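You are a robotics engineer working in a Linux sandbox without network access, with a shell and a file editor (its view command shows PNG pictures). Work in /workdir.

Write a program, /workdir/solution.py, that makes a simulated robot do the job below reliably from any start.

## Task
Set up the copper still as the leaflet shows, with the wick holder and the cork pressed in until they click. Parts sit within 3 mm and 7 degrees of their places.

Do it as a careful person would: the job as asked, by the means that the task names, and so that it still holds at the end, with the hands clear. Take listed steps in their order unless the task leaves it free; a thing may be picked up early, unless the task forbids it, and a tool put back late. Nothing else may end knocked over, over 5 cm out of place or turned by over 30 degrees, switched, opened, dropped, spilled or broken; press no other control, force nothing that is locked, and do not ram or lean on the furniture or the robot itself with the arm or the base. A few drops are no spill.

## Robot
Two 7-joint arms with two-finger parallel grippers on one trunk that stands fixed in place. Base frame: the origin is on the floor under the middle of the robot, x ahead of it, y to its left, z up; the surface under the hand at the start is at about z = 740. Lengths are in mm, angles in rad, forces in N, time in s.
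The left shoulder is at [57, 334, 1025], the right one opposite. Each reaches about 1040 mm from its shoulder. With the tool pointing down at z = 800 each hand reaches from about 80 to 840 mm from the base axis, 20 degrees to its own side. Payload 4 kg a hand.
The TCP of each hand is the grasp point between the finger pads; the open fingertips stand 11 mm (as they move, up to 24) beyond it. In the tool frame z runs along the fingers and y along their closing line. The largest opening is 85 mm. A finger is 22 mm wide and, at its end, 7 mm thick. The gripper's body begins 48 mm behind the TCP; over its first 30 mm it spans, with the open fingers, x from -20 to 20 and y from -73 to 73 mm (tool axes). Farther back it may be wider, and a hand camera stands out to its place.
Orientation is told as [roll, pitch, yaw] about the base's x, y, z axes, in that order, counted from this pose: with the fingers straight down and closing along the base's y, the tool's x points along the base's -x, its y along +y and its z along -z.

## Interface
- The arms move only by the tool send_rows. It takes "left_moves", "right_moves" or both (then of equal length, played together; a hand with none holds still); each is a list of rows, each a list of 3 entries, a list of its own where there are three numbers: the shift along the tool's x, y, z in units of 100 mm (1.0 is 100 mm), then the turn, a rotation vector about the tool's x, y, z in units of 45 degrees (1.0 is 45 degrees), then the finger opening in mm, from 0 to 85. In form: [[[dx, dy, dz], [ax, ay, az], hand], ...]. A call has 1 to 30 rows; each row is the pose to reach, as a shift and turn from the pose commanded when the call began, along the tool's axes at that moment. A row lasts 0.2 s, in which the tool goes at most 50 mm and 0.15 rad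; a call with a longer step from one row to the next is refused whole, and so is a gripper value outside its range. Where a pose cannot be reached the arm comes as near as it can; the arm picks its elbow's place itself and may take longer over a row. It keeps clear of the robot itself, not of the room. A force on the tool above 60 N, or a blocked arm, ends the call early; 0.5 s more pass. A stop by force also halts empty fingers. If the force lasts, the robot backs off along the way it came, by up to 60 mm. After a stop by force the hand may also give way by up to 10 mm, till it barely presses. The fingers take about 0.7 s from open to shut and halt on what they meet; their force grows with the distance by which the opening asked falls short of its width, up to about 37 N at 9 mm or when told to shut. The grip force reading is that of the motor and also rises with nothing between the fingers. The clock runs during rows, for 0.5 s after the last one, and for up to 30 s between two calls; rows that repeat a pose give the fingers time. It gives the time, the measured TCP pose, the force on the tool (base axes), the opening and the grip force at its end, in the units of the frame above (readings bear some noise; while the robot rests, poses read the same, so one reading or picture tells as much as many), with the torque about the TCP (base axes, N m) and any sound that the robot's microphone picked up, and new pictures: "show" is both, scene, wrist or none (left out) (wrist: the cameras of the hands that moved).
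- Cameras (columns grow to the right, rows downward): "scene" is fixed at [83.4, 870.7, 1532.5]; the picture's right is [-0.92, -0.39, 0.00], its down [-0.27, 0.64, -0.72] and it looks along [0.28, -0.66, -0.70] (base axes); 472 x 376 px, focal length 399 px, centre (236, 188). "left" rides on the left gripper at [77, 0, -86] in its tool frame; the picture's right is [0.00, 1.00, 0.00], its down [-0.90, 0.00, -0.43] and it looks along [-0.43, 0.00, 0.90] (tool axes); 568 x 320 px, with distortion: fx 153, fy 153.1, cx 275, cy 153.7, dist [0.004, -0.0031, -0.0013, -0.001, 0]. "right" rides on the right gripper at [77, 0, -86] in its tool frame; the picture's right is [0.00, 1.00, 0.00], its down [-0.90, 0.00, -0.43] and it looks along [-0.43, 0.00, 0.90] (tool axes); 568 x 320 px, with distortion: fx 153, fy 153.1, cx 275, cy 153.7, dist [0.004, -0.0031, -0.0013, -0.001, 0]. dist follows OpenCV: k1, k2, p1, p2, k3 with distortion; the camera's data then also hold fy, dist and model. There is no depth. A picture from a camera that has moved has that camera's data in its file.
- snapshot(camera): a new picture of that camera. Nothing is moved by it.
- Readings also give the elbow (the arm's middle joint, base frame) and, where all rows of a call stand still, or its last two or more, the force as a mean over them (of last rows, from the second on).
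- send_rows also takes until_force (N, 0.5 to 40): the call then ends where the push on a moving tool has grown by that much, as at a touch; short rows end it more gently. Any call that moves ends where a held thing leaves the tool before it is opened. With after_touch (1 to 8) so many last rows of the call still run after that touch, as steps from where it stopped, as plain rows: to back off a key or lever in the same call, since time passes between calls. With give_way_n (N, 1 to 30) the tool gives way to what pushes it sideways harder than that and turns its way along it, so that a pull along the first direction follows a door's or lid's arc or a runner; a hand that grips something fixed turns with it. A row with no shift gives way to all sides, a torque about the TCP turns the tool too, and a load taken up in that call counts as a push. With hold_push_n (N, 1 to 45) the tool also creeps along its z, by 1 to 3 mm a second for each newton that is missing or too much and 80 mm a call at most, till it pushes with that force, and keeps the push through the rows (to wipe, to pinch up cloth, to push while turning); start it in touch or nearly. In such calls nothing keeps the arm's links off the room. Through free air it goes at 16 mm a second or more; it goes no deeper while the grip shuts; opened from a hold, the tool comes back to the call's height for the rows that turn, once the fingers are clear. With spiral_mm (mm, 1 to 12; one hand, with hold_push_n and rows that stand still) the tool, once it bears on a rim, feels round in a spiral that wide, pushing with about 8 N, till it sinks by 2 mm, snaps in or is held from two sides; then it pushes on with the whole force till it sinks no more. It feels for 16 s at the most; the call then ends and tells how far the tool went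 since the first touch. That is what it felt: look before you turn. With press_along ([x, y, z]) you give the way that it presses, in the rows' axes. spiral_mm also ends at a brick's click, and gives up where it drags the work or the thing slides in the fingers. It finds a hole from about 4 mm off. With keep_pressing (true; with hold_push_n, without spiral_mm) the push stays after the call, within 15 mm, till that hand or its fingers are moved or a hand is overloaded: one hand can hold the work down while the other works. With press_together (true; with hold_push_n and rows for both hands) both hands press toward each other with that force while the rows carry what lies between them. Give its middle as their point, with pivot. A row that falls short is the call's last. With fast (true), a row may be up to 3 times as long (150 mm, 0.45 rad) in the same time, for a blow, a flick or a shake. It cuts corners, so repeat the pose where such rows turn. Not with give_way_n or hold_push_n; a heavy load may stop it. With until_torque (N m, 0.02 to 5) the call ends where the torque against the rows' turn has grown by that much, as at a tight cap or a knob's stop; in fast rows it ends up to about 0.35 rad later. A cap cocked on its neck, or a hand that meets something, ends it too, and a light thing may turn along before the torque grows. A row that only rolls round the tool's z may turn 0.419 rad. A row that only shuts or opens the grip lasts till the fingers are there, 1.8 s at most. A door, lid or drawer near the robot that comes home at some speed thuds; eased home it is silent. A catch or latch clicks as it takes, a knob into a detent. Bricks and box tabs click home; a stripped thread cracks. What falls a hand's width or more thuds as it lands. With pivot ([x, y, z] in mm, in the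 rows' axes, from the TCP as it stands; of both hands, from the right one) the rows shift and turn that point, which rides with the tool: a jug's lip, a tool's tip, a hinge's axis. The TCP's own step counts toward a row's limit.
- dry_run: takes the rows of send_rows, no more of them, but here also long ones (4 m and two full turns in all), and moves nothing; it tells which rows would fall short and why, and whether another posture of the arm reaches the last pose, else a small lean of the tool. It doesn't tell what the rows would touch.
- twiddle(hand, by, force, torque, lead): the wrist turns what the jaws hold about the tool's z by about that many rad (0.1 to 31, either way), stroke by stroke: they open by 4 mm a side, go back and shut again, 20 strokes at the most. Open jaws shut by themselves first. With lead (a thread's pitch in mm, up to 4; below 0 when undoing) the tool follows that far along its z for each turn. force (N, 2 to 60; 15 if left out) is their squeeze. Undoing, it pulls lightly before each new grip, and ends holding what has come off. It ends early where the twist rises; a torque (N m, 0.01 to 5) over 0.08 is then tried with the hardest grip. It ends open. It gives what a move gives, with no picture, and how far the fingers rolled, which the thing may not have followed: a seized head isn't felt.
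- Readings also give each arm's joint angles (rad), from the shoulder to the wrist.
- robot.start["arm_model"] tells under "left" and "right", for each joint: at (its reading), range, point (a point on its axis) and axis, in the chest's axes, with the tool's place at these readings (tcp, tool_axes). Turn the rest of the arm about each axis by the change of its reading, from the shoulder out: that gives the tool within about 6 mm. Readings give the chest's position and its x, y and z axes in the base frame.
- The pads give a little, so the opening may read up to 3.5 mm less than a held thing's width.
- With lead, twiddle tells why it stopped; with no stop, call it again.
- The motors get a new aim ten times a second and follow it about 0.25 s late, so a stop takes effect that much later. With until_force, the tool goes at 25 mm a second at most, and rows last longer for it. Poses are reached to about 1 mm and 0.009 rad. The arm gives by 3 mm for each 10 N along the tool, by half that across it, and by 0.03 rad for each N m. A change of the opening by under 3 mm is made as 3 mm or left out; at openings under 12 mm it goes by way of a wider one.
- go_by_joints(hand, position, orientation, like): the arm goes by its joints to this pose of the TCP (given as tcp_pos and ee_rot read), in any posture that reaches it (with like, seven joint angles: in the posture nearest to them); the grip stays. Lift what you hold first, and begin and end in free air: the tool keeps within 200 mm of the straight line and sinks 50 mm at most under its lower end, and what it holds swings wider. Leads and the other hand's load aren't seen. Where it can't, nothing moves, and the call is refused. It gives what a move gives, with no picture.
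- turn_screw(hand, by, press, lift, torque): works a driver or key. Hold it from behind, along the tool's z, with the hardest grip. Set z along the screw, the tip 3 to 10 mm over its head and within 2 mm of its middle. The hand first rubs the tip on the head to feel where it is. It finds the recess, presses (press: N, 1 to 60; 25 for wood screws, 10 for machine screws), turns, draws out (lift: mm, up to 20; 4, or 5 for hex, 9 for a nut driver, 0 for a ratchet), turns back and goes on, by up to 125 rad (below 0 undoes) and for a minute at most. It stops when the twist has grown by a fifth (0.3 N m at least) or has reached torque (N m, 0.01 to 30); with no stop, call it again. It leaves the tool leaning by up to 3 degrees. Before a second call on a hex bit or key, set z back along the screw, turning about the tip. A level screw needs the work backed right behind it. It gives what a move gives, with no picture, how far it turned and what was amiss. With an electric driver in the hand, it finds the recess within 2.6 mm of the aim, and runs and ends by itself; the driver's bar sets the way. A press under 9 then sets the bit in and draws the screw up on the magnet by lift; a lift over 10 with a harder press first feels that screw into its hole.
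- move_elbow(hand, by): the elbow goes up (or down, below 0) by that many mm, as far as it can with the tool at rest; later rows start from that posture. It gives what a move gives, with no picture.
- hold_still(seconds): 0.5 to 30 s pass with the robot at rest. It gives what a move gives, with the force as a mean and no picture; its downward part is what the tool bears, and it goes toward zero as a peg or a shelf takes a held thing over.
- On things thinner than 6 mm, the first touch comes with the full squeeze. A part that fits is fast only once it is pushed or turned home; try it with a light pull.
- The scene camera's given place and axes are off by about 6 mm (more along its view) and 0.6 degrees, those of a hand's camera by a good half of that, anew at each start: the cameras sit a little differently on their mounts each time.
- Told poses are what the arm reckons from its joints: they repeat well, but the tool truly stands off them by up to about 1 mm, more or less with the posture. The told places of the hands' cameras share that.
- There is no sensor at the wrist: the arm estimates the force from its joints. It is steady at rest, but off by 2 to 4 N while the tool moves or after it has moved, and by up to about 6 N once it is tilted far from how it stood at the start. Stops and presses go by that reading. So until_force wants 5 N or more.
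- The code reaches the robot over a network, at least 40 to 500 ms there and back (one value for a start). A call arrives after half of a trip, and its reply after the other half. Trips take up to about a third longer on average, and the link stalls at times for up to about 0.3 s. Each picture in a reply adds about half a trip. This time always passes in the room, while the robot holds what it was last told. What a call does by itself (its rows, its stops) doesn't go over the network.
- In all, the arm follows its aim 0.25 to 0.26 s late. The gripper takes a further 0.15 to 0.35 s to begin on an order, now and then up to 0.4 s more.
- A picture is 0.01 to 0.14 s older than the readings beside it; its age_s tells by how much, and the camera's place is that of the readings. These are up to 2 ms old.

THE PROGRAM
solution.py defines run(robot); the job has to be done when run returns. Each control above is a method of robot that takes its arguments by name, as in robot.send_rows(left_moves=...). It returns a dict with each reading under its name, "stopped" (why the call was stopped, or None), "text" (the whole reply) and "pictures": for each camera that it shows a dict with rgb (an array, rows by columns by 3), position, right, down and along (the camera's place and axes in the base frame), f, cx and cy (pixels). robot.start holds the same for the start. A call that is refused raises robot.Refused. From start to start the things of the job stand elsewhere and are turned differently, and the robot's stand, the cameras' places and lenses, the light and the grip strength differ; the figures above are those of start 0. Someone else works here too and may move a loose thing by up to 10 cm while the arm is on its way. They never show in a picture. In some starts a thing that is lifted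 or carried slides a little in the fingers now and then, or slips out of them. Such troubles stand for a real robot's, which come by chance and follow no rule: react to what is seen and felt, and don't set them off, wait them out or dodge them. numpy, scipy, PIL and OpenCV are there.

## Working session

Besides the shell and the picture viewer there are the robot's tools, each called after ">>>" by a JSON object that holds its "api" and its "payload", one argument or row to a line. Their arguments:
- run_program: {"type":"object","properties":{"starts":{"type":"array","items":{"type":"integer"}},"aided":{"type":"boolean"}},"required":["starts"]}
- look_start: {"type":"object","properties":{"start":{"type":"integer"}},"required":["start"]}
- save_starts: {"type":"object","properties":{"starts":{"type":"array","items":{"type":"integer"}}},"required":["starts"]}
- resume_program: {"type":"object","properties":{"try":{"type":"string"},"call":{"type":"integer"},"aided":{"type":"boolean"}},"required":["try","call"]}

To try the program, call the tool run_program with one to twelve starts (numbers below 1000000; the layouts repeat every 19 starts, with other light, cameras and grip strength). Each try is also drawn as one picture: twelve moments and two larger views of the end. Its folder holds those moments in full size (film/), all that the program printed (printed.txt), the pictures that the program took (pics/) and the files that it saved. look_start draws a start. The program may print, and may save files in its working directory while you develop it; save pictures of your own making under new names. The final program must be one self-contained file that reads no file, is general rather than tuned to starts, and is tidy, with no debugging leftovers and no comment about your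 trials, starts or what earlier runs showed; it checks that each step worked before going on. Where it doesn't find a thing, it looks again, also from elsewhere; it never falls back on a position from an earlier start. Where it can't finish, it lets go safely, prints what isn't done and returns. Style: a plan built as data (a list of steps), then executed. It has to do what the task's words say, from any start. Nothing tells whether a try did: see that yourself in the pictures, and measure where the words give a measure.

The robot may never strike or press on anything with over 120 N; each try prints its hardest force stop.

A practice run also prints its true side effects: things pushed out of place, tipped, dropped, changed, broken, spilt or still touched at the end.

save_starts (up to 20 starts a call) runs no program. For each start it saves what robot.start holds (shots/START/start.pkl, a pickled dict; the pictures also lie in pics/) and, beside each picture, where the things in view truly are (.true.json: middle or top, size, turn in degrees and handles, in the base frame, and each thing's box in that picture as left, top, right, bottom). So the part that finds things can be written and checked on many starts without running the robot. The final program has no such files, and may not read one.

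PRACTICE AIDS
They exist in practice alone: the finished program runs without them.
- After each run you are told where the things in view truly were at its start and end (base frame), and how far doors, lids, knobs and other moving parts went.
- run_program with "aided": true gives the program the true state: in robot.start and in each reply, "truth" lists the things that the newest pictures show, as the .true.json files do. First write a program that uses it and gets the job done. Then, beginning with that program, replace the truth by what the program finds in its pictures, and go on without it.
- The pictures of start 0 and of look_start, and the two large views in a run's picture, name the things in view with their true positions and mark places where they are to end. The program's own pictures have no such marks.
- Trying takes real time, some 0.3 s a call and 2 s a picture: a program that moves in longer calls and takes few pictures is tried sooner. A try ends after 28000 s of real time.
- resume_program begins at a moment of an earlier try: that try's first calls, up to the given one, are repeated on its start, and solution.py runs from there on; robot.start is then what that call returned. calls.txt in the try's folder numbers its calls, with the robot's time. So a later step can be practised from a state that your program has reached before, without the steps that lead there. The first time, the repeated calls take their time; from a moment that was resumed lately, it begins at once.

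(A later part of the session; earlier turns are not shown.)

```bash
cd /workdir && cat src/45_kit.py src/80_plan.py src/20_models.py; cat ed.py mk.sh all24.sh; cat dev/e7.py dev/rec.py
```

```text
# ---------------------------------------------------------------- the parts

def tipped(shape, tilt, roll=0.0):
    """The pose of a shape that touches a flat top and is turned about x by a tilt, then about y by a roll."""
    rotation = turn([0, roll, 0]) @ turn([tilt, 0, 0])
    return pose(-UP * (shape.points @ rotation[2]).min(), rotation)


def resting_tilts(shape):
    """The tilts at which a shape can rest on a flat top, from 0 on, and the one from which it falls back to 0."""
    points, middle = shape.points[:, 1:], shape.centre[1:]
    is_round = len(shape.lathes) == 1 or shape is COIL
    if is_round:
        profile = np.c_[np.hypot(*shape.points[:, :2].T), points[:, 1]]
        points, middle = np.vstack([profile, profile * (-1, 1)]), middle * (0, 1)
    tilts = np.radians(np.arange(0, 360, 2))
    heights = ((middle - points) @ [np.sin(tilts), np.cos(tilts)]).max(0)
    rests = (np.roll(heights, 1) > heights) & (heights <= np.roll(heights, -1)) & ((tilts < 3.15) | (not is_round))
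    return tilts[rests], tilts[np.argmax(np.diff(heights) < 0)]


def is_steady(shape, tilt):
    """Whether a shape that rests at this tilt comes back from a good nudge to any side."""
    heights = [carry(tipped(shape, tilt + more, roll), shape.centre)[2]
               for more, roll in ((0, 0), (-0.4, 0), (0.4, 0), (0, -0.4), (0, 0.4))]
    return min(heights) > heights[0] - 0.4


@dataclass(frozen=True)
class Grip:
    """A line on a part along which the pads can take it, the part's width there, and how much of the line
    they have to touch.  The fingers come along the part's -z and close along its y, or else along these axes
    turned by a rotation vector.  leans: they may also come at a slant about the line that they close along.
    doubt: what it costs to trust the grip."""
    width: float
    start: tuple
    end: tuple
    turned: tuple = (0, 0, 0)
    leans: bool = True
    least: float = 5.0
    doubt: float = 0.0


def round_grip(width, low, high, least=5.0, doubt=0.0):
    return Grip(width, (0, 0, low), (0, 0, high), least=least, doubt=doubt)


def flat_grip(low, high, inner, outer):
    """On two faces that are square to the part's axis."""
    return Grip(high - low, (0, -inner, (low + high) / 2), (0, -outer, (low + high) / 2), (np.pi / 2, 0, 0), False)


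class Kind:
    """A sort of part.  period: the turn about its own axis after which it looks the same (0 for any).
    topples: it is as likely to lie as to stand.  reversible: it is the same upside down."""

    def __init__(self, shape, *grips, period=0.0, topples=False, reversible=False):
        tilts, self.brink = resting_tilts(shape)
        self.shape, self.grips, self.period, self.stands = shape, grips, period, self.brink > 0.28
        self.reversible, tilts = reversible, tilts[(tilts < 1.6) | (not reversible)]
        self.rests = [tipped(shape, tilt) for tilt in tilts]
        self.steady = [tipped(shape, tilt) for tilt in tilts if is_steady(shape, tilt)]
        self.usual = [rest for rest in self.rests if tilt_of(rest) < (1.7 if topples else 0.1)]

    def period_at(self, rest):
        return self.period if abs(rest[2, 2]) > 0.99 else WHOLE


THIRD, WHOLE = 2 * np.pi / 3, 2 * np.pi
LEGS = ["first leg", "second leg", "third leg"]
RACKS = {"leg rack": (LEG_RACK, {name: (x, 0, 14) for name, x in zip(LEGS, (-47, 0, 47))}),
         "pipe rack": (PIPE_RACK, {"pipe": (0, 0, 21)})}
KINDS = {
    "boiler": Kind(BOILER, round_grip(58, 53, 69), round_grip(76, 0, 7)),
    "dome": Kind(DOME, round_grip(20.8, 47, 60), round_grip(51, 0, 10), round_grip(70, 22, 26, 3)),
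    "can": Kind(CAN, round_grip(58.4, 8, 94)),
    "column": Kind(COLUMN, round_grip(58, 10, 56)),
    "trivet": Kind(TRIVET, *[Grip(6.2, *map(tuple, carry(pose(yaw=yaw), [(0, -41.6, 0), (0, -41.6, 11.7)])), (0, 0, yaw))
                             for yaw in (0, -0.45, 0.45)], period=THIRD, reversible=True),
    "tripod": Kind(TRIPOD, Grip(56.4, (0, 0, 81), (0, 0, 92), (0, 0, np.pi / 2)),
                   Grip(7.6, (0, 38, 0), (0, 38, 19), (0, 0, np.pi / 2), least=12), period=THIRD),
    "basket": Kind(BASKET, round_grip(12, 25, 46), round_grip(46.6, 0, 25)),
    "flask": Kind(FLASK, round_grip(34, 0, 32), round_grip(18, 42, 50)),
    "lid": Kind(LID, round_grip(27.6, 8.5, 19.5), round_grip(51, 0, 6), round_grip(59, 6, 8.5, 2)),
    "lamp": Kind(LAMP, round_grip(44, 0, 13), round_grip(20.4, 19, 27)),
    "sieve": Kind(SIEVE, round_grip(12, 4, 17), round_grip(50.6, 0, 4, 3)),
    "coil": Kind(COIL, round_grip(17.8, 93, 121, 20), round_grip(42, 48, 78, 18), round_grip(7, 0, 22, 16, 6), topples=True),
    "funnel": Kind(FUNNEL, round_grip(34, 24, 33), round_grip(8, 0, 12), topples=True),
    "thermometer": Kind(THERMOMETER, round_grip(29.4, 22, 32), flat_grip(22, 32, 3, 14.7), topples=True),
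    "wick holder": Kind(WICK, round_grip(18, 8, 18), flat_grip(0, 25, -3.9, 3.9), topples=True),
    "cork": Kind(CORK, round_grip(18.8, 9, 22), flat_grip(0, 22, -5.2, 5.2), topples=True)}
LOOSE = list(KINDS)
KINDS.update(dict.fromkeys(LEGS, Kind(LEG, round_grip(14.8, 12, 52), flat_grip(0, 64, -3.3, 3.3), reversible=True)),
             pipe=Kind(PIPE, *[Grip(10, (-34, 0, 45), (0, 0, 48.2), (roll, 0, 0)) for roll in (0, -0.3, 0.3)],
                       *[Grip(10, (27, 0, 45.9), (49, 0, 44.1), tuple(turn_vector(turn([0, 0.083, 0]) @ turn([roll, 0, 0]))),
                              least=14) for roll in np.r_[-7:-1, 2:9] * np.pi / 8], period=WHOLE))


def racked(name, gone=()):
    """A rack with the parts that stand in it, taken as one thing."""
    rack, parts = RACKS[name]
    return Kind(joined((rack, (0, 0, 0)), *[(KINDS[part].shape, at) for part, at in parts.items() if part not in gone]),
                period=WHOLE)


# ---------------------------------------------------------------- the plan

@dataclass(frozen=True)
class Step:
    """A part, the things that take it, where its origin ends on the board, and how deep the hand brings it
    into them.  drop: how far it slides on by itself, where the fingers have no room to follow."""
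    part: str
    onto: tuple
    seat: tuple
    depth: float
    clicks: bool = False
    drop: float = 0.0


ATTEMPTS = 12      # at each step

PLAN = [
    Step("lamp", ("board",), (BOILER_X, 0, 18), 3.5),
    Step("flask", ("board",), (COOLER_X, 0, 18), 3.5),
    Step("wick holder", ("lamp",), (BOILER_X, 0, 37), 8, clicks=True),
    Step("funnel", ("flask",), (COOLER_X, 0, 56), 12),
    *[Step(leg, ("board",), tuple(socket), 12) for leg, socket in zip(LEGS, thirds(52, BOILER_X, 20))],
    Step("trivet", ("board", *LEGS), (BOILER_X, 0, 72), 12),
    Step("tripod", ("board",), (COOLER_X, 0, 18), 8),
    Step("boiler", ("trivet",), (BOILER_X, 0, 76), 8),
    Step("can", ("tripod",), (COOLER_X, 0, 102), 8),
    Step("sieve", ("boiler",), (BOILER_X, 0, 131), 14),
    Step("coil", ("can",), (COOLER_X, 0, 92), 12, drop=8),
    Step("column", ("boiler",), (BOILER_X, 0, 135), 10),
    Step("lid", ("coil",), (COOLER_X, 0, 190), 28),
    Step("basket", ("column",), (BOILER_X, 0, 153), 38),
    Step("dome", ("column",), (BOILER_X, 0, 181), 10),
    Step("pipe", ("dome", "coil"), (5, 0, 209), 10),
    Step("cork", ("pipe",), (BOILER_X, 0, 258), 9, clicks=True),
    Step("thermometer", ("cork",), (BOILER_X, 0, 258), 22)]


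# ---------------------------------------------------------------- the kit, as measured

def turned(*rows):
    return Shape(Lathe(list(rows)))


def thirds(radius, x=0.0, z=0.0):
    return [np.array([x + radius * np.cos(a), radius * np.sin(a), z]) for a in np.radians([90, 210, 330])]


def collar(outer, inner, low, high, material, origin=(0, 0, 0), chamfer=0.0):
    bore = [(inner + chamfer, high, material), (inner, high - chamfer, HOLE)] if chamfer else [(inner, high, material)]
    return Lathe([(outer, low, material), (outer, high, material), *bore, (inner, low, HOLE)], origin)


def drilled(x, radius, z):
    return Lathe([(radius + 1, z + 0.1, WOOD), (radius, z + 0.1, HOLE), (0, z + 0.1, HOLE)], (x, 0, 0))


def joined(*placed):
    """One shape out of pairs of a shape and where its origin lies."""
    return Shape(*[replace(lathe, origin=np.add(lathe.origin, at)) for shape, at in placed for lathe in shape.lathes],
                 *[Block(np.add(block.low, at), np.add(block.high, at), block.material)
                   for shape, at in placed for block in shape.blocks])


BOILER_X, COOLER_X = -62.0, 72.0
BOARD = Shape(
    Block((-134.2, -69.35, 0), (134.2, 69.35, 17.7), WOOD),
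    collar(25.7, 23.4, 18, 21.5, BRASS, (BOILER_X, 0, 0)),
    collar(20.8, 18.4, 18, 21.5, BRASS, (COOLER_X, 0, 0)),
    *[collar(9, 5, 18, 32, BRASS, at, 1.5) for at in thirds(52, BOILER_X)],
    *[collar(8.2, 4.6, 18, 26, BRASS, at, 1.5) for at in thirds(38, COOLER_X)])
LEG_RACK = Shape(Block((-66.5, -17, 0), (253.5, 17, 26), WOOD),
                 *[drilled(x, r, 26) for x, r in ((93, 6.6), (140, 6.6), (187, 2.6), (234, 4.8))])
PIPE_RACK = Shape(Block((-89.3, -26, 0), (155, 26, 30.5), WOOD), drilled(127, 4.5, 30.5),
                  Lathe([(10, 30.5, WOOD), (10, 54, WOOD)], (-67, 0, 0), exact=False))
LEAFLET = Shape(Block((0, -210, -220), (302, 210, 0), STEEL))
LEAFLET_FOOT = Shape(Block((0, -210, -1), (110, 210, 0), STEEL))
LEAFLET_REST = pose((0, 0, 10), turn([0, -1.04, 0]))

LAMP = turned((0, 0, BRASS), (22, 0, BRASS), (22, 13, BRASS), (20.5, 16, BRASS), (10.2, 19, BRASS),
              (10.2, 27, BRASS), (7, 27, HOLE), (7, 18, HOLE), (0, 18, HOLE))
FLASK = turned((0, 0, BLUE), (17, 0, BLUE), (17, 32, BLUE), (15, 36, BLUE), (9, 42, BLUE), (9, 50, BLUE),
               (5.4, 50, HOLE), (5.4, 30, HOLE), (0, 30, HOLE))
WICK = turned((0, 0, BRASS), (5.3, 0, BRASS), (6.3, 1, BRASS), (6.3, 8, BRASS), (9, 8, BRASS), (9, 18, BRASS),
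              (3.9, 18, STEEL), (3.9, 25, STEEL), (0, 25, STEEL))
FUNNEL = turned((0, 0, STEEL), (4, 0, STEEL), (4, 12, STEEL), (8, 12, STEEL), (17, 24, STEEL), (17, 33, STEEL),
                (15, 33, STEEL), (15, 26, STEEL), (9, 17, STEEL), (0, 13, STEEL))
LEG = turned((0, 0, IRON), (4.5, 0, IRON), (4.5, 12, IRON), (7.4, 12, IRON), (7.4, 52, IRON), (4.5, 52, IRON),
             (4.5, 62.8, IRON), (3.3, 64, IRON), (0, 64, IRON))
TRIVET = Shape(collar(44.7, 40, 0, 11.7, IRON), *[collar(9.5, 5.4, 0, 11.7, IRON, at) for at in thirds(52)])
TRIPOD = Shape(
    Lathe([(20.2, 81, IRON), (28.2, 81, IRON), (28.2, 92, IRON), (20.2, 92, IRON), (20.2, 81, IRON)]),
    *[rod(a, b, 3.8, IRON) for foot, knee, hip in zip(thirds(38), thirds(38, z=20), thirds(27, z=83))
      for a, b in ((foot, knee), (knee, hip))])
BOILER = turned((0, 0, COPPER), (38, 0, COPPER), (38, 7, COPPER), (43.5, 7, COPPER), (46.6, 15, COPPER),
                (48.5, 23, COPPER), (49, 31, COPPER), (45.2, 39, COPPER), (39.3, 46, COPPER), (29, 53, BRASS),
                (29, 69, BRASS), (27, 69, BRASS), (26.8, 55.2, BRASS), (22.9, 55.2, COPPER), (0, 55, COPPER))
CAN = turned((0, 0, COPPER), (20, 0, COPPER), (20, 8, COPPER), (29.3, 8, COPPER), (29.3, 86, BRASS),
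             (29.3, 94, BRASS), (26.9, 94, COPPER), (26.9, 10, COPPER), (0, 10, COPPER))
SIEVE = turned((0, 0, STEEL), (25.3, 0, STEEL), (25.3, 4, STEEL), (6, 4, STEEL), (6, 17, STEEL), (0, 17, STEEL))
COIL = Shape(
    Lathe([(0, 0, BRASS), (3.5, 0, BRASS), (3.5, 22.5, BRASS), (10.5, 22.5, BRASS), (10.5, 25.5, BRASS), (0, 25.5, BRASS)]),
    Lathe([(0, 29, COPPER), (20.5, 32, COPPER), (20.5, 89, COPPER), (8, 92, COPPER)], exact=False),
    Lathe([(8.9, 92, BRASS), (8.9, 126, BRASS), (6, 126, HOLE), (6, 116, HOLE), (0, 116, HOLE)]))
COLUMN = turned((19.6, 0, BRASS), (25.5, 0, BRASS), (25.5, 10, BRASS), (29, 10, COPPER), (29, 56, COPPER),
                (27, 56, COPPER), (27, 18, COPPER), (19.6, 18, HOLE), (19.6, 0, HOLE))
LID = turned((9.4, 0, BRASS), (25.5, 0, BRASS), (25.5, 6, BRASS), (29.5, 6, BRASS), (29.5, 8.5, BRASS),
             (13.8, 8.5, BRASS), (13.8, 19.5, BRASS), (9.4, 19.5, HOLE), (9.4, 0, HOLE))
BASKET = turned((0, 0, STEEL), (23.5, 0, HOLE), (22.8, 25, PURPLE), (5.8, 25, HOLE), (5.8, 46, STEEL), (0, 46, STEEL))
DOME = turned((0, 40, COPPER), (23.2, 12, COPPER), (23.2, 0, BRASS), (25.5, 0, BRASS), (25.5, 10, BRASS), (29, 10, COPPER), (33.1, 18, COPPER),
              (35, 24, COPPER), (32.3, 30, COPPER), (28, 36, COPPER), (10.4, 46.9, BRASS), (10.4, 60, BRASS),
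              (6.6, 60, HOLE), (6.6, 48, HOLE), (0, 48, HOLE))
PIPE_RUN = [(-58, 0, 41.5), (-7.3, 0, 48.8), (57.5, 0, 43.4), (67, 0, 35.2), (67, 0, 18)]
PIPE_HEAD = Shape(
    Lathe([(0, 22, BRASS), (5.5, 22, BRASS), (5.5, 32, BRASS), (10.2, 32, BRASS), (10.2, 58, BRASS),
           (6.3, 58, HOLE), (6.3, 49, HOLE), (0, 49, HOLE)], (-67, 0, 0)))
PIPE = Shape(
    *PIPE_HEAD.lathes,
    *[rod(a, b, 5, COPPER) for a, b in zip(PIPE_RUN, PIPE_RUN[1:])],
    Lathe([(0, 0, BRASS), (4.2, 0, BRASS), (4.2, 9, BRASS), (8.5, 9, BRASS), (8.5, 18, BRASS), (0, 18, BRASS)], (67, 0, 0)))
CORK = turned((0, 0, WOOD), (5.2, 0, WOOD), (6.2, 1, WOOD), (6.2, 9, WOOD), (9.4, 9, WOOD), (9.4, 22, WOOD),
              (3.8, 22, WOOD), (2.5, 20.5, HOLE), (0, 20.5, HOLE))
THERMOMETER = turned((0, 0, STEEL), (2, 0, STEEL), (2, 22, STEEL), (14.7, 22, STEEL), (14.7, 32, WHITE), (0, 32, WHITE))
def sub(f,a,b,n=1):
    f='/workdir/src/'+f if not f.startswith(('/','dev')) else f
    s=open(f).read();assert s.count(a)>=1,(f,a);open(f,'w').write(s.replace(a,b) if n==0 else s.replace(a,b,n))
def cut(f,a,b,new):
    f='/workdir/src/'+f
    s=open(f).read();i=s.index(a);j=s.index(b,i+1) if b else len(s);open(f,'w').write(s[:i]+new+s[j:])
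#!/bin/bash
cd /workdir; cat src/*.py dev/rec.py "$@" > solution.py; python3 -m py_compile solution.py
export OMP_NUM_THREADS=1 OPENBLAS_NUM_THREADS=1; (timeout 1500 python3 t24.py 0 1 2 3 4 5 6 7 8 > o1.txt 2>&1 &  timeout 1500 python3 t24.py 9 10 11 12 13 14 15 16 17 18 > o2.txt 2>&1; wait); cat o1.txt o2.txt


_run=run
def run(robot):
    import traceback
    t0=_time.process_time();rec=Rec(robot);init=Builder.__init__;sv=Builder.survey
    def i2(s,r): init(s,r);rec.crew=s
    def s2(s): sv(s);note('END','survey cpu',round(_time.process_time()-t0),set(LOOSE)-set(s.room.things) or '')
    Builder.__init__=i2;Builder.survey=s2
    try: _run(rec)
    except Exception as e: note('END',repr(e),traceback.format_exc())
    note('END','fitted',len(rec.crew.fitted),'cpu',round(_time.process_time()-t0),'t',rec.last['t'])


import pickle as _pk, time as _time
np.set_printoptions(precision=1, suppress=True, linewidth=200, floatmode='fixed')
_REC=[None]
class Rec:
    """records all calls"""
    def __init__(s,robot):
        s._r=robot;s.start=robot.start;s.Refused=robot.Refused;s.tag='';s.f=open('log.pkl','wb');s.last=robot.start;s.n=0;s.put(('start',{},robot.start));_REC[0]=s;s.crew=None;s.txt=open('notes.txt','w')
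    def put(s,x): _pk.dump(x,s.f);s.f.flush()
    def __getattr__(s,n):
        f=getattr(s._r,n)
        def g(**kw):
            t=_time.time();r=f(**kw);r['real']=_time.time()-t;r['tag']=s.tag;s.n+=1
            if 'left_tcp_pos' not in r: s.put((n,kw,{**{k:v for k,v in s.last.items() if k.startswith(('left_','right_','t'))},**r,'noread':1}))
            else: s.last=r;s.put((n,kw,r))
            return r
        return g
def state_of(c):
    return dict(fix={h.name:h.mount.fix for h in c.hands},table=c.room.table,things={k:t.pose for k,t in c.room.things.items()},opening={h.name:h.opening for h in c.hands},home={h.name:h.is_parked for h in c.hands},loads={h.name:(h.load.name,h.hold,c.plan.hold.pivot) for h in c.hands if h.load})
def note(*a,**k):
    s=_REC[0]
    if not s: return
    line=' '.join(str(x) for x in (s.n,)+a);print(line,file=s.txt,flush=True)
    if a[0] in('TROUBLE','seek','END','slip'): print(line)
    s.put(('note',dict(k,line=line,what=a[0],state=state_of(s.crew) if s.crew and s.crew.room else None),{}))
def said(r): return [l for l in r["text"].split("\n") if not l.startswith(("left_", "right_", "chest", "t:","left j","right j"))]
import os as _os
_K=int((_os.getcwd().split('start')+['0'])[1]);_rng=np.random.default_rng(_K)
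def OFFSET(): return np.zeros(3)
```

```bash
cd /workdir && cat src/30_camera.py src/25_gripper.py src/50_room.py
```

```text
# ---------------------------------------------------------------- pictures

GAMMA = 2.2


@dataclass
class Mount:
    """What has to be added to the told place and axes of a hand camera (in its own axes)."""
    fix: np.ndarray = field(default_factory=lambda: np.eye(4))


class Shot:
    """A picture of a hand camera, freed of distortion, with what maps between it and the room."""

    def __init__(self, picture, tool, gap, mount, holding=False):
        self.tool, self.mount = tool, mount
        axes = np.array([picture["right"], picture["down"], picture["along"]], float).T
        self.told = pose(picture["position"], Rotation.from_matrix(axes).as_matrix())
        self.lens = np.array([[picture["f"], 0, picture["cx"] - 0.5],      # whole numbers are the pixels' middles here
                              [0, picture.get("fy", picture["f"]), picture["cy"] - 0.5], [0, 0, 1]], float)
        self.size = picture["rgb"].shape[1::-1]
        maps = cv2.initUndistortRectifyMap(self.lens, np.array(picture.get("dist", np.zeros(5)), float), None,
                                           self.lens, self.size, cv2.CV_32FC2)[0]
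        self.rgb = sample(np.ascontiguousarray(picture["rgb"]), maps, cv2.INTER_CUBIC)
        boxes = np.vstack([finger_boxes(gap), HAND_BOXES[:1]])
        if holding:      # as little as may be is left out next to what is held
            boxes[:5, 0, 1], boxes[5:10, 1, 1] = boxes[:5, 0, 1].clip(gap / 2), boxes[5:10, 1, 1].clip(None, -gap / 2)
            boxes[10, 1, 0] = 24
        self.blind = ((maps < 2) | (maps > np.subtract(self.size, 3))).any(2)
        self.blind |= self.cover(carry(tool, corners(boxes)), 0 if holding else 2)

    @cached_property
    def materials(self):
        return materials_in(self)

    @cached_property
    def light(self):
        """The picture in amounts of light, in which a blurred edge lies where the sharp one does."""
        return cv2.GaussianBlur((self.rgb.astype(np.float32) / 255) ** GAMMA, (0, 0), 0.6)

    @cached_property
    def grain(self):
        """How plain an edge there is at each pixel, as a vector at twice the angle of its normal."""
        gx, gy = [cv2.Sobel(self.light, cv2.CV_32F, *order, scale=1 / 8) for order in ((1, 0), (0, 1))]
        xx, yy, xy = (gx * gx).sum(2), (gy * gy).sum(2), (gx * gy).sum(2)
        usual = 0.5 * (xx + yy) + 0.7 * cv2.GaussianBlur(xx + yy, (0, 0), 1.5) + faint(self.light) ** 2 / 4
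        return np.dstack([xx - yy, 2 * xy]) / usual[..., None] * ~self.blind[..., None]

    @property
    def camera(self):
        return self.told @ self.mount.fix

    @property
    def eye(self):
        return self.camera[:3, 3]

    @property
    def matrix(self):
        return self.lens @ inverse(self.camera)[:3]

    def project(self, points):
        """Pixels of points in the room; points that are not in front land far outside."""
        matrix = self.matrix
        flat = points @ matrix[:, :3].T + matrix[:, 3]
        return flat[..., :2] / np.maximum(flat[..., 2:], 1e-2)

    def rays(self, pixels):
        return unit((pixels @ np.eye(2, 3) + UP) @ (self.camera[:3, :3] @ np.linalg.inv(self.lens)).T)

    def sees(self, pixels):
        u, v = np.moveaxis(np.round(pixels).astype(int), -1, 0)
        inside = (u >= 0) & (u < self.size[0]) & (v >= 0) & (v < self.size[1])
        return inside & ~self.blind[np.where(inside, v, 0), np.where(inside, u, 0)]

    def cover(self, clouds, margin):
        """The pixels that the convex hulls of these clouds of points take up."""
        mask = np.zeros(self.size[::-1], np.uint8)
        for cloud in clouds:
            cloud = cloud[carry(inverse(self.camera), cloud)[:, 2] > 8]
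            if len(cloud):
                cv2.fillConvexPoly(mask, cv2.convexHull(np.round(self.project(cloud)).astype(np.int32)), 1)
        return cv2.dilate(mask, np.ones((2 * margin + 1,) * 2, np.uint8)) > 0


def faint(light):
    """The step in light that makes a faint edge at these colours."""
    grey = np.maximum(light.mean(-1), 0.004)
    return GAMMA * grey * (0.1 + 0.024 * grey ** (-1 / GAMMA))


def disc(radius):
    return cv2.getStructuringElement(cv2.MORPH_ELLIPSE, (2 * int(radius + 0.5) + 1,) * 2)


def sample(image, pixels, how=cv2.INTER_LINEAR):
    return cv2.remap(image, pixels.astype(np.float32), None, how, borderMode=cv2.BORDER_REPLICATE)


# ---------------------------------------------------------------- fitting shapes to edges

NARROW = (3, 2, 1.5, 1, 1)      # how far from the outline edges are sought, round by round (pixels)
WIDE = (7, 5, 4, *NARROW)


def hidden(points, eye, things):
    """Which points lie behind one of these things."""
    distances, rays = np.linalg.norm(points - eye, axis=1), unit(points - eye)
    behind = np.zeros(len(points), bool)
    for thing in things:
        close = np.linalg.norm(np.cross(rays, thing.middle - eye), axis=1) < thing.shape.reach
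        if close.any():
            met = thing.shape.cast(carry(inverse(thing.pose), eye), rays[close] @ thing.pose[:3, :3])[0]
            behind[close] |= met < distances[close] - 1.5
    return behind


def edges_near(shot, shape, place, spread, hiders=()):
    """For the shape's outline in one picture: its points in the room, their normals in the picture,
    how far along these the likeliest edge lies (pixels), how strong it is, and how plain it should be."""
    eye = carry(inverse(place), shot.eye)
    step = 2.0 * np.linalg.norm(eye - shape.middle) / shot.lens[0, 0]
    points, ways, plain = shape.outline(eye, place[2, :3], max(step, shape.reach / 60))
    points, ways = carry(place, points), ways @ place[:3, :3].T
    keep = shot.sees(shot.project(points)) & (points[:, 2] > TABLE + 0.5)
    keep &= ~hidden(points, shot.eye, hiders)
    points, ways, plain = points[keep], ways[keep], plain[keep]
    pixels = shot.project(points)
    if not len(points):
        return points, pixels, plain, plain, plain
    normals = unit(shot.project(points + 0.1 * ways) - pixels)[:, ::-1] * [1, -1]
    offsets = np.arange(-2.5 * spread - 1, 2.5 * spread + 1.01, 0.25)
    colours = sample(shot.light, pixels[:, None] + offsets[:, None] * normals[:, None], cv2.INTER_CUBIC)
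    slope = np.linalg.norm(colours[:, 4:] - colours[:, :-4], axis=2)
    before, here, after = slope[:, :-2], slope[:, 1:-1], slope[:, 2:]
    peak = (here >= before) & (here > after)
    found = offsets[3:-3] + 0.125 * (after - before) / np.maximum(2 * here - before - after, 1e-3)
    strength = here ** 2 / (here ** 2 + faint(colours[:, 3:-3]) ** 2)
    liking = peak * strength * np.exp(-0.5 * (found / spread) ** 2)
    best = np.arange(len(points)), liking.argmax(1)
    return points, normals, np.where(peak[best], found[best], 0), (peak * strength)[best], plain


def moved(place, motion, centre):
    """The pose after a shift motion[:3] and a turn motion[3:] about the centre."""
    rotation = turn(motion[3:])
    return pose(centre + rotation @ (place[:3, 3] - centre) + motion[:3], rotation @ place[:3, :3])


def pixel_rates(shot, points, normals, centre):
    """How fast each point moves along its normal with the six parts of a motion about the centre."""
    here = shot.project(points)
    rates = np.stack([((shot.project(points + 0.01 * e) - here) * normals).sum(1) * 100 for e in np.eye(3)], 1)
    return np.hstack([rates, np.cross(points - centre, rates)])


def fit(shape, place, shots, slack, hiders=(), spreads=NARROW, frame=None, mount=None):
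    """Moves a shape till its outline lies on the pictures' edges; returns its pose and the share of
    the outline that does.  slack: how far it is likely to be off along and about the axes of the frame
    (the room's if left out).  With a mount, the camera's seat on the hand is corrected as well."""
    axes, centre = (np.eye(3), carry(place, shape.middle)) if frame is None else (frame[:3, :3], frame[:3, 3])
    slack = np.r_[slack, [8, 8, 8, 0.01, 0.01, 0.01] if mount else np.zeros(6)]
    to_room = np.kron(np.eye(2), axes)
    state, support = np.zeros(12), 0.0
    for spread in spreads:
        now = moved(place, to_room @ (state * slack)[:6], centre)
        normal, pull, found, count = np.eye(12), -state, 0.0, 1e-9
        for shot in shots:
            points, normals, misses, trust, plain = edges_near(shot, shape, now, spread, hiders)
            rates = np.hstack([pixel_rates(shot, points, normals, centre) @ to_room,
                               -pixel_rates(shot, points, normals, shot.eye) @ np.kron(np.eye(2), shot.camera[:3, :3])])
            rates *= slack
            weights = (trust * plain) ** 2 / (1 + (misses / (0.7 * spread)) ** 2)
            normal, pull = normal + rates.T @ (rates * weights[:, None]), pull + rates.T @ (weights * misses)
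            found, count = found + (trust * np.exp(-0.5 * misses ** 2)) @ plain ** 2, count + plain @ plain
        change = np.linalg.solve(normal, pull)
        state, support = state + change, found / count
        if mount:
            mount.fix = mount.fix @ pose((change * slack)[6:9], turn((change * slack)[9:]))
    return moved(place, to_room @ (state * slack)[:6], centre), support


# ---------------------------------------------------------------- the gripper

CAMERA_AT = np.array([77.0, 0.0, -86.0])
PAD = 11.0      # half the width of a finger


def fingertip(gap):
    """How far the fingertips stand beyond the TCP at this opening."""
    return np.sqrt(57.15 ** 2 - (gap / 2 - 4.9) ** 2) - 32


def finger_boxes(gap):
    """Boxes (low and high corner, in the tool's frame) round the fingers and their links."""
    g, t = gap / 2, fingertip(gap)
    one = np.array([[(-PAD, g, t - 20), (PAD, g + 7.5, t)],
                    [(-PAD, g, t - 38), (PAD, g + 13, t - 20)],
                    [(-19.5, g + 1, t - 46), (19.5, g + 24, t - 36)],
                    [(-19.5, max(g - 12, 0), t - 58), (19.5, g + 32, t - 46)],
                    [(-19.5, 0, -95), (19.5, max(g + 32, 62), t - 58)]])
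    other = one * [1, -1, 1]
    other[:, :, 1] = other[:, ::-1, 1]
    return np.vstack([one, other])


HAND_BOXES = np.array([[(-38, -43, -150), (38, 43, -64)],       # the gripper's body
                       [(-54, -20, -128), (-38, 20, -78)],      # its plug
                       [(38, -22, -128), (102, 22, -76)],       # its camera
                       [(-46, -48, -190), (90, 48, -140)]])     # the wrist's flange


def corners(boxes):
    return boxes[:, list(itertools.product((0, 1), repeat=3)), [0, 1, 2]]


# ---------------------------------------------------------------- the room

FAR = 30.0           # clearances are not told apart beyond this
TALLEST = 100.0      # no part stands higher on the table


class Trouble(Exception):
    """A step did not go as it should."""


class Refusal(Trouble):
    """The robot would not do as it was told."""


class Obstacle:
    """Points to keep away from, by a margin more than from others."""

    def __init__(self, points, margin=0.0):
        self.points, self.margin = np.asarray(points, np.float32), margin
        self.low, self.high = self.points.min(0) - margin, self.points.max(0) + margin

    def near(self, low, high):
        return (self.low < high + FAR).all() and (self.high > low - FAR).all()


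class Thing:
    """A shape at its place in the room."""

    def __init__(self, name, shape, place, margin=0.0):
        self.name, self.shape, self.margin = name, shape, margin
        self.put(place)

    def put(self, place):
        self.pose, self.middle = place, carry(place, self.shape.middle)
        self.body = Obstacle(carry(place, self.shape.points), self.margin)


def box_clearance(boxes, points):
    """The least distance from boxes to points, below 0 where a point is inside one."""
    points = points[((points > boxes[:, 0].min(0) - FAR) & (points < boxes[:, 1].max(0) + FAR)).all(1)]
    if not len(points):
        return FAR
    outside = [np.abs(points[:, k, None] - boxes[:, :, k].mean(1)) - np.ptp(boxes[:, :, k], axis=1) / 2
               for k in range(3)]
    return np.maximum(np.maximum(outside[0], outside[1]), outside[2]).min()


class Room:
    """The table, the walls to its right and behind it, and the things on it that are not in a hand."""

    def __init__(self, table):
        self.table, self.things = table, {}
        self.missing = {}             # the things that are to be looked for, and where they were last
        self.floor = TABLE + 280      # all that has not been found yet is taken to be lower than this
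        sides = [(a + b) / 2 for a, b in zip(table, np.roll(table, 1, axis=0))]
        outward = unit(sides - table.mean(0))
        self.walls = [(outward[i], outward[i] @ sides[i]) for i in (outward[:, 1].argmin(), outward[:, 0].argmax())]

    def add(self, thing):
        self.things[thing.name] = thing
        self.missing.pop(thing.name, None)

    def lose(self, thing):
        self.things.pop(thing.name, None)
        self.missing[thing.name] = thing.middle
        self.floor = max(self.floor, TABLE + min(2 * thing.shape.reach, TALLEST))

    def bodies(self, skip=()):
        return [thing.body for thing in self.things.values() if thing not in skip]

    def wall_clearance(self, points):
        sill = np.where(points[:, 2] > TABLE + 230, 28, 8)
        return min((offset - points[:, :2] @ normal - sill).min() for normal, offset in self.walls)

    def clearance(self, tool, boxes, obstacles, floor):
        """How far boxes that ride with the tool stay from the walls and these obstacles, and thrice
        how far from the floor's height."""
        points = carry(tool, corners(boxes).reshape(-1, 3))
        low, high, back = points.min(0), points.max(0), inverse(tool).astype(np.float32)
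        least = min(FAR, 3 * (low[2] - floor), self.wall_clearance(points))
        for obstacle in obstacles:
            if least > 0 and obstacle.near(low, high):
                local = obstacle.points @ back[:3, :3].T + back[:3, 3]
                grown = np.float32(boxes + [[-obstacle.margin], [obstacle.margin]])
                least = min(least, box_clearance(grown, local))
        return least

    def arm_clearance(self, spine, obstacles, radius=52.0):
        """The same for an arm that runs through these points."""
        least = min(FAR, self.wall_clearance(spine) - radius)
        for start, end in zip(spine, spine[1:]):
            low, high, along = np.minimum(start, end) - radius, np.maximum(start, end) + radius, end - start
            for obstacle in obstacles:
                if obstacle.near(low, high):
                    offsets = obstacle.points - start
                    offsets -= np.outer(np.clip(offsets @ along / (along @ along), 0, 1), along)
                    least = min(least, np.sqrt((offsets ** 2).sum(1).min()) - radius - obstacle.margin)
        return least
```

```bash
cd /workdir && cat src/60_hand.py
```

```text
# ---------------------------------------------------------------- arms

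WRIST = np.array([0.0, 0.0, -310.0])      # where the wrist's axes meet, in the tool's frame
ROOMY = 10.0                              # the clearance that is kept on the way
LEEWAY = 0.2                              # the angle that is kept from the joints' ends


class Chain:
    """An arm's joints, to foresee its postures."""

    def __init__(self, model, chest):
        self.rest, self.limits = np.array(model["at"]), np.array(model["range"])
        self.points, self.axes = np.array(model["point"]) + chest, unit(model["axis"])
        self.tool = pose(np.array(model["tcp"]) + chest, np.array(model["tool_axes"]).T)
        self.shoulder = np.r_[self.points[0, :2], self.points[1, 2]]
        self.upper, self.lower = np.linalg.norm(self.points[[3, 5]] - self.points[[1, 3]], axis=1)

    def forward(self, joints):
        """The tool's pose, and a point on each joint's axis with that axis."""
        rotation, shift, points, axes = np.eye(3), np.zeros(3), [], []
        for point, axis, angle in zip(self.points, self.axes, joints - self.rest):
            points.append(rotation @ point + shift)
            axes.append(rotation @ axis)
            rotation = rotation @ turn(axis * angle)
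            shift = points[-1] - rotation @ point
        return pose(shift, rotation) @ self.tool, np.array(points), np.array(axes)

    def spine(self, joints):
        return self.forward(joints)[1][[1, 3, 5, 6]]

    def in_reach(self, goal):
        return 265 < np.linalg.norm(carry(goal, WRIST) - self.shoulder) < self.upper + self.lower - 16

    def step(self, joints, goal, free=1.0):
        """The least change of the free joints that brings the tool to a goal close by, or None."""
        for _ in range(10):
            tool, points, axes = self.forward(joints)
            miss = np.r_[(goal[:3, 3] - tool[:3, 3]) / 300, cv2.Rodrigues(goal[:3, :3] @ tool[:3, :3].T)[0][:, 0]]
            if np.linalg.norm(miss) < 3e-3:
                return joints
            rates = np.vstack([np.cross(axes, tool[:3, 3] - points).T / 300, axes.T]) * free
            change = rates.T @ np.linalg.solve(rates @ rates.T + 1e-4 * np.eye(6), miss)
            joints = joints + change / max(1, 2 * np.abs(change).max())
        return None

    def posture(self, goal):
        """The joints that bring the tool to the goal with the elbow straight up, or None."""
        if not self.in_reach(goal):
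            return None
        out = carry(goal, WRIST) - self.shoulder
        a, b, c = self.upper, self.lower, np.linalg.norm(out)
        pitch = np.arccos(out[2] / c) - np.arccos((a * a + c * c - b * b) / (2 * a * c))
        bend = np.arccos((c * c - a * a - b * b) / (2 * a * b))
        joints = np.array([np.arctan2(out[1], out[0]) * self.axes[0, 2], pitch, 0, bend, 0, 0, 0])
        tool, _, axes = self.forward(joints)
        joints[4] = angle_about(axes[4], np.cross(axes[5], tool[:3, 2]), goal[:3, 2])
        joints[5] = np.arccos(np.clip(tool[:3, 2] @ goal[:3, 2], -1, 1))
        tool, _, axes = self.forward(joints)
        joints[6] = angle_about(axes[6], tool[:3, 0], goal[:3, 0])
        joints = self.step(joints, goal, np.arange(7) != 2)
        return None if joints is None else wrap(joints)

    def arc(self, postures, goal, pace):
        """The tool's poses, row by row, on an even way of the joints through these postures."""
        tools = [self.forward(joints)[0] for a, b in zip(postures, postures[1:])
                 for joints in np.linspace(a, b, int(np.abs(b - a).max() / 0.1) + 2)[1:]]
        tools = [self.forward(postures[0])[0], *tools[:-1], goal]
        return [p for a, b in zip(tools, tools[1:]) for p in between(a, b, pace - 6, 0.12)]

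    def leeway(self, joints):
        """The least angle that is left to any joint's end.  A stretched elbow, a wrist that is stretched or bent
        backward and an upper arm that stands upright and twisted count as such, as they may swing round."""
        if joints is None:
            return -1.0
        return min((joints - self.limits[:, 0]).min(), (self.limits[:, 1] - joints).min(),
                   joints[3] - 0.15, joints[5] - 0.1, 2.1 - abs(joints[4]), 0.7 + 2 * abs(joints[1]) - abs(joints[2]))


def between(start, goal, pace, swing=0.14, least=1):
    """Evenly spaced poses after the start up to the goal, at most a pace and a swing apart."""
    shift, spin = goal[:3, 3] - start[:3, 3], turn_vector(goal[:3, :3] @ start[:3, :3].T)
    count = int(np.ceil(max(np.linalg.norm(shift) / pace, np.linalg.norm(spin) / swing, least)))
    return [pose(start[:3, 3] + shift * s, turn(spin * s) @ start[:3, :3])
            for s in np.arange(1, count + 1) / count]


def sweep(start, goal, corners_on_way, yaw, pace):
    """Poses from the start over some points to the goal, resting a row at each of them.  The tool turns
    on the legs that are not upright, going round the vertical by the given yaw."""
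    points = np.array([start[:3, 3], *corners_on_way, goal[:3, 3]])
    legs = np.diff(points, axis=0)
    level = np.linalg.norm(legs[:, :2], axis=1) + 1e-3 * (np.arange(len(legs)) == len(legs) // 2)
    marks = np.r_[0, np.cumsum(level) / level.sum()]
    lean = turn_vector(turn(-UP * yaw) @ goal[:3, :3] @ start[:3, :3].T)
    poses = []
    for point, leg, before, after in zip(points, legs, marks, marks[1:]):
        count = np.ceil(max(np.linalg.norm(leg) / pace, (after - before) * np.linalg.norm(UP * yaw + lean) / 0.125))
        for s in np.arange(1, count + 1) / max(count, 1):
            share = before + s * (after - before)
            poses.append(pose(point + s * leg, turn(UP * yaw * share) @ turn(lean * share) @ start[:3, :3]))
        poses += poses[-1:] * int(count > 0)
    return poses[:-1] or [goal]


class Link:
    """The robot, the newest of its readings, and how many clicks it has heard."""

    def __init__(self, robot):
        self.robot, self.readings, self.clicks = robot, robot.start, 0

    def call(self, control, **arguments):
        try:
            reply = getattr(self.robot, control)(**arguments)
        except self.robot.Refused as reason:
            raise Refusal(f"{control} was refused: {reason}") from reason
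        if "left_tcp_pos" in reply:
            self.readings = reply
        self.clicks += any(sound in str(reply.get("heard")) for sound in ("snap", "click"))
        return reply


class Hand:
    """One arm with its gripper and camera.  It moves only while the other one is parked or stands by."""

    def __init__(self, link, name):
        self.link, self.name, self.mount = link, name, Mount()
        self.side = 1 if name == "left" else -1
        self.chain = Chain(link.readings["arm_model"][name], np.array(link.readings["chest position"]))
        self.aim, self.opening = self.pose, 85.0
        self.room = self.other = None
        self.load = self.hold = None      # the thing in the fingers, and its pose in the tool's frame
        self.home = pose((345, 55 + 345 * self.side, 1070), tool_axes(self.side * np.pi / 2))
        self.aloft = self.chain.posture(self.home) * (1, 0, 0, 0, 0, 0, 1) + (0, 0, 0, 1.35, 0, 0.45, 0)
        spine = np.vstack([self.chain.spine(self.aloft), self.chain.forward(self.aloft)[0][:3, 3]])
        self.parked = Obstacle(np.vstack([np.linspace(a, b, 12) for a, b in zip(spine, spine[1:])]), 75)
        self.foot = Obstacle(self.chain.shoulder + np.outer(np.arange(-300, 30, 30), UP), 60)
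        self.is_parked = self.adrift = False
        self.failures = 0      # at the present step

    def reading(self, what):
        return np.array(self.link.readings[f"{self.name}_{what}"], float)

    @property
    def pose(self):
        return pose(self.reading("tcp_pos"),
                    Rotation.from_euler("xyz", self.reading("ee_rot")).as_matrix() @ tool_axes(0))

    @property
    def gap(self):
        return float(self.reading("finger_gap"))

    # -- what is in the way

    def boxes(self):
        """Boxes round the hand: with its load, which may slide a little, or else at the opening
        that it has and the one that it is to have."""
        boxes = [finger_boxes(self.gap), HAND_BOXES]
        if self.load:
            points = self.load.shape.points
            for slab in np.array_split(carry(self.hold, points[np.argsort(points[:, 2])]), 3):
                boxes.append([[slab.min(0) - (7, 0, 0), slab.max(0) + (7, 0, 9)]])
        elif abs(self.opening - self.gap) > 3:
            boxes.append(finger_boxes(self.opening))
        return np.vstack(boxes)

    def clearance(self, tool, boxes, floor=None):
        obstacles = [*self.room.bodies(), self.other.parked, self.other.foot, self.foot]
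        return self.room.clearance(tool, boxes, obstacles, floor or self.room.floor)

    def has_room(self, tool, opening):
        """Whether the hand itself can be at a pose and open there."""
        boxes = np.vstack([finger_boxes(self.gap), finger_boxes(opening), HAND_BOXES])
        return self.clearance(tool, boxes, TABLE - 1) > -1 and self.ease(self.chain.posture(tool)) > LEEWAY / 2

    def ease(self, joints, margin=5.0):
        """The leeway of a posture; below 0 if the arm comes within the margin of something in it."""
        leeway, obstacles = self.chain.leeway(joints), [*self.room.bodies(), self.other.parked]
        if leeway > 0 and self.room.arm_clearance(self.chain.spine(joints), obstacles) < margin:
            return -1.0
        return leeway

    def passable(self, poses, margin):
        """Whether the hand can go through these poses from where it is.  Straight above the way's ends
        it keeps the margin, or the room that it has at them; from there on more and more."""
        boxes, joints = self.boxes(), self.reading("joint angles")
        if not all(map(self.chain.in_reach, poses[2:])):
            return False
        ends = [(end, min(margin, self.clearance(end, boxes) - 1)) for end in (self.aim, poses[-1])]
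        for p in (p for a, b in zip([self.aim, *poses], poses) for p in between(a, b, 2 * ROOMY)):
            needs = [least + np.linalg.norm((p - end)[:2, 3]) / 8 + 15 * np.linalg.norm((p - end)[:3, :3])
                     for end, least in ends]
            if self.clearance(p, boxes) < min(ROOMY, *needs):
                return False
        least = min(LEEWAY / 2, self.ease(joints) - 0.02)
        for p in poses:
            joints = self.chain.step(joints, p)
            if joints is None or self.ease(joints) < least:
                return False
        return True

    def route(self, goal, patience=0):
        """Rows that lead to the goal, as low and as short as there is room for, or None."""
        there = self.chain.posture(goal)
        if there is None:
            return None
        here, start = self.reading("joint angles"), self.aim
        swing = (there - here) @ (1, 0, -1, 0, 0, 0, 1) * self.chain.axes[0, 2]      # roughly the turn about the vertical
        yaw = swing + wrap(heading_of(goal) - heading_of(start) - swing)
        a, b = start[:3, 3], goal[:3, 3]
        top = max(a[2], b[2])
        ways = [[]] + [[(*a[:2], top + up), (*b[:2], top + up)] for up in (0, 35, 70, 120, 180)]
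        chance, pace = np.random.default_rng(0), 36 if self.load else 46
        detours, postures = [], [there]
        for _ in range(patience):
            bearing, out = self.side * chance.uniform(-1.1, 0.5), chance.uniform(300, 580)
            hub = (*(self.chain.shoulder[:2] + out * np.array([np.cos(bearing), np.sin(bearing)])),
                   chance.uniform(860, 1130))
            detours.append([a + UP * chance.choice([0, 30, 70]), hub, b + UP * chance.choice([0, 30, 70])])
            postures.append((here + there) / 2 + chance.normal((0, -0.3, 0, 0, 0, 0, 0), 0.25))
        detours.sort(key=lambda way: np.linalg.norm(np.diff([a, *way, b], axis=0), axis=1).sum())
        for margin in (ROOMY, 2.0):
            for poses in itertools.chain((sweep(start, goal, way, yaw, pace) for way in ways + detours),
                                         (self.chain.arc([here, via, there], goal, pace) for via in postures)):
                if self.passable(poses, margin):
                    return poses
        return None

    # -- moving

    def send(self, poses, **options):
        """One call of rows.  Returns the reply; "done" in it tells that no stop or limit cut it short."""
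        steps = [inverse(self.aim) @ p for p in poses]
        rows = [[(s[:3, 3] / 100).tolist(), (turn_vector(s[:3, :3]) / (np.pi / 4)).tolist(), float(self.opening)]
                for s in steps]
        reply = self.link.call("send_rows", **{f"{self.name}_moves": rows}, **options)
        reply["done"] = not reply["stopped"] and "out of reach" not in reply["text"]
        if reply["done"]:
            self.aim = poses[-1]
        elif "until_force" in options:
            way = unit((poses[-1] - self.aim)[:3, 3])
            self.aim = shifted(self.aim, way * (way @ (self.pose - self.aim)[:3, 3]))
        else:
            self.aim = self.pose
        self.adrift |= not reply["done"]
        self.mind_load(reply)
        return reply

    def mind_load(self, reply):
        thing = self.load
        if thing:
            thing.put(self.pose @ self.hold)
            if "left the tool" in (reply["stopped"] or "") or self.gap < 2.5:
                self.load = None
                self.room.lose(thing)
                raise Trouble(f"the {thing.name} slipped out of the fingers")

    def follow(self, poses):
        """Through these poses, with more rows where a joint would have to hurry and the elbow might stray."""
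        joints, rows = self.reading("joint angles"), []
        for before, after in zip([self.aim, *poses], poses):
            then = self.chain.step(joints, after)
            then = joints if then is None else then
            rows += between(before, after, 49, 0.149, np.clip(np.abs(then - joints).max() / 0.17, 1, 4))
            joints = then
        for row in range(0, len(rows), 23):
            reply = self.send(rows[row:row + 23])
            if not reply["done"]:
                raise Trouble(f"the {self.name} arm was stopped: {reply['stopped'] or 'out of reach'}")

    def feel_to(self, goal, pace, force):
        """Straight toward a pose till the push grows by that force; returns how far above it the tool is."""
        poses = between(self.aim, goal, pace)
        for row in range(0, len(poses), 30):
            if not self.send(poses[row:row + 30], until_force=force)["done"]:
                break
        return self.pose[2, 3] - goal[2, 3]

    def clear_above(self, tool, least=0.0):
        """The lowest pose straight above a tool's from which the hand can travel, or else the roomiest in reach."""
        boxes, tried = self.boxes(), []
        for above in (shifted(tool, UP * up) for up in np.arange(least, 200, 5)):
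            if tried and (tried[-1][0] > ROOMY + 2 or self.chain.leeway(self.chain.posture(above)) < LEEWAY / 2):
                break
            tried.append((self.clearance(above, boxes), above))
        return max(tried, key=first)[1]

    def rise(self):
        """Up into free air."""
        goal = self.clear_above(self.aim, 10 + max(0.0, (self.pose - self.aim)[2, 3]))
        self.follow(list(filter(self.chain.in_reach, between(self.aim, goal, 14))))
        if self.adrift:      # after a stop or a push, where the arm is told to be is only roughly known
            self.by_joints(self.aim, self.reading("joint angles"))

    def by_joints(self, goal, like):
        turned_by = Rotation.from_matrix(goal[:3, :3] @ tool_axes(0)).as_euler("xyz")
        reply = self.link.call("go_by_joints", hand=self.name, position=goal[:3, 3].tolist(),
                               orientation=turned_by.tolist(), like=like.tolist())
        self.aim, self.adrift = self.pose if reply["stopped"] else goal, False
        self.mind_load(reply)

    def settle_elbow(self, goal):
        """To the goal, with the elbow straight up."""
        self.by_joints(goal, self.chain.posture(goal))

    def bear_down(self, force, depth):
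        """Presses down, step by step, till the push reaches a force (half of it after a click) or the tool has
        sunk by a depth; then eases off.  The arm yields outward under a push, so it is aimed inward by as much."""
        tool, points, axes = self.chain.forward(self.reading("joint angles"))
        rates = np.cross(axes, tool[:3, 3] - points)
        give = 0.36 * (rates.T @ rates[:, 2]) / (rates[:, 2] @ rates[:, 2]) * (1, 1, 0)      # mm for each N
        start, bottom, clicks, push = self.aim, self.pose[2, 3] - depth, self.link.clicks, 0.0
        for down in np.arange(2, depth + 1.3 * force, 2):
            done = self.send([shifted(start, -UP * down - give * (push + 3))])["done"]
            push = max(self.reading("force")[2], 0)
            note("bear", down, (self.pose - start)[:3, 3], self.reading("force"), self.link.readings.get("heard") or "")  # DEV
            if not done or self.pose[2, 3] < bottom or push > force / (1 + (self.link.clicks > clicks)):
                break
        self.send(between(self.aim, shifted(start, UP * ((self.aim - start)[2, 3] + 0.6 * push) - 3 * give), 4))
        note("eased", (self.pose - start)[:3, 3], self.reading("force"))  # DEV
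        self.adrift = True

    def push(self, poses=None, **options):
        """Presses down lightly, where it stands or while it goes through some poses."""
        reply = self.send(poses or [self.aim] * 10, hold_push_n=8,
                          press_along=(-UP @ self.aim[:3, :3]).tolist(), **options)
        self.aim, self.adrift = self.pose, True
        return reply

    def wiggle(self):
        """Presses lightly while it goes round a small circle and twists to and fro."""
        angles = np.linspace(0, 2 * WHOLE, 25)[1:]
        swell = np.minimum(np.minimum(angles, angles[-1] - angles) / 2, 1)
        motions = [np.array([1.3 * np.cos(a), 1.3 * np.sin(a), 0, 0, 0, 0.02 * np.sin(1.5 * a)]) for a in angles]
        return self.push([moved(self.aim, size * motion, self.load.middle) for motion, size in zip(motions, swell)])

    def mind_elbow(self, twist=0.5):
        """Brings the elbow up again if it has swung to the side by a twist of the upper arm."""
        if abs(self.reading("joint angles")[2]) > twist:
            if self.clearance(self.aim, self.boxes()) > 2 * ROOMY and self.chain.posture(self.aim) is not None:
                with contextlib.suppress(Refusal):
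                    return self.settle_elbow(self.aim)
            self.mind_load(self.link.call("move_elbow", hand=self.name, by=300))

    def go_home(self):
        if np.linalg.norm((self.home - self.aim)[:3, 3]) > 1:
            self.mind_elbow()
            self.follow(self.route(self.home, 100) or between(self.aim, self.home, 20))

    def travel(self, goal):
        """To any pose in free air; where there is no way from here, by way of the home pose."""
        for prepare in (self.take_turn, partial(self.mind_elbow, 0.05), self.go_home, partial(self.mind_elbow, 0.05)):
            prepare()
            poses = self.route(goal, 60)
            if poses:
                self.follow(poses)
                return self.mind_elbow()
        raise Trouble(f"the {self.name} arm finds no free way")

    def park(self):
        """Lifts the arm high above the table, out of the other one's way, unless it stands by."""
        if not self.is_parked and self.name not in self.room.things:
            self.go_home()
            self.by_joints(self.chain.forward(self.aloft)[0], self.aloft)
            self.is_parked = True

    def stand_by(self):
        """Stays as it is till its next turn, as a thing in the room."""
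        spine = carry(inverse(self.pose), self.chain.spine(self.reading("joint angles")))
        pieces = [Block(*box, IRON) for box in np.vstack([finger_boxes(self.gap), HAND_BOXES])]
        pieces += [rod(start, end, 55, IRON) for start, end in zip(spine[1:], spine[2:])]
        self.room.add(Thing(self.name, Shape(*pieces), self.pose))

    def give_way(self):
        """Lets go of what the other hand has taken hold of, and leaves."""
        self.other.stand_by()
        self.take_turn()
        self.load = None
        self.grip(self.gap + 20)
        self.follow(between(self.aim, self.aim @ pose((0, 0, -80)), 10))
        self.park()
        self.other.take_turn()

    def take_turn(self):
        self.other.park()
        self.room.things.pop(self.name, None)
        if self.is_parked:
            self.settle_elbow(self.home)
            self.is_parked = False
        self.mind_elbow()

    def grip(self, opening):
        self.opening = opening
        return self.send([self.aim])

    # -- looking

    def look(self):
        reply = self.link.call("snapshot", camera=self.name)
        return Shot(reply["pictures"][self.name], self.pose, self.gap, self.mount, bool(self.load))

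    def look_at(self, target, distance, slant=0.0, facing=None):
        """A picture of a point from about that distance, along a line about that far off the vertical,
        if it can be had.  facing: the yaw that the line should have."""
        self.take_turn()
        options = []
        for yaw, far, off, steep in itertools.product(
                np.arange(12) * np.pi / 6 + (facing or 0), (1, 1.25, 1.6, 2.1),
                (-0.15, -0.45, 0.1), {slant, -slant, 0.3, -0.3, 0.6, -0.6, 0.9}):
            axes = tool_axes(yaw, steep + off)
            line = turn(UP * yaw) @ (np.sin(steep), 0, -np.cos(steep))
            tool = pose(target - far * distance * line - axes @ CAMERA_AT, axes)
            cost = (2.5 * np.log(far) + 3.5 * abs(abs(steep) - slant) + 0.5 * abs(off + 0.1) + 0.3 * abs(steep + off)
                    + np.linalg.norm(tool[:3, 3] - self.aim[:3, 3]) / 600
                    + (0.12 * (3 - np.trace(axes.T @ self.aim[:3, :3])) if facing is None
                       else 1.2 * abs(wrap(yaw + np.pi * (steep < 0) - facing))))
            if self.chain.in_reach(tool):
                options.append((cost, tool))
        boxes, tries = self.boxes(), 0
        for _, tool in sorted(options, key=lambda option: option[0]):
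            if self.clearance(tool, boxes) > ROOMY + 2 and self.ease(self.chain.posture(tool)) > LEEWAY + 0.1:
                poses, tries = self.route(tool, 10), tries + 1
                if poses:
                    self.follow(poses)
                    self.mind_elbow()
                    return self.look()
                if tries > 12:
                    break
        raise Trouble(f"the {self.name} camera can't get a view")
```

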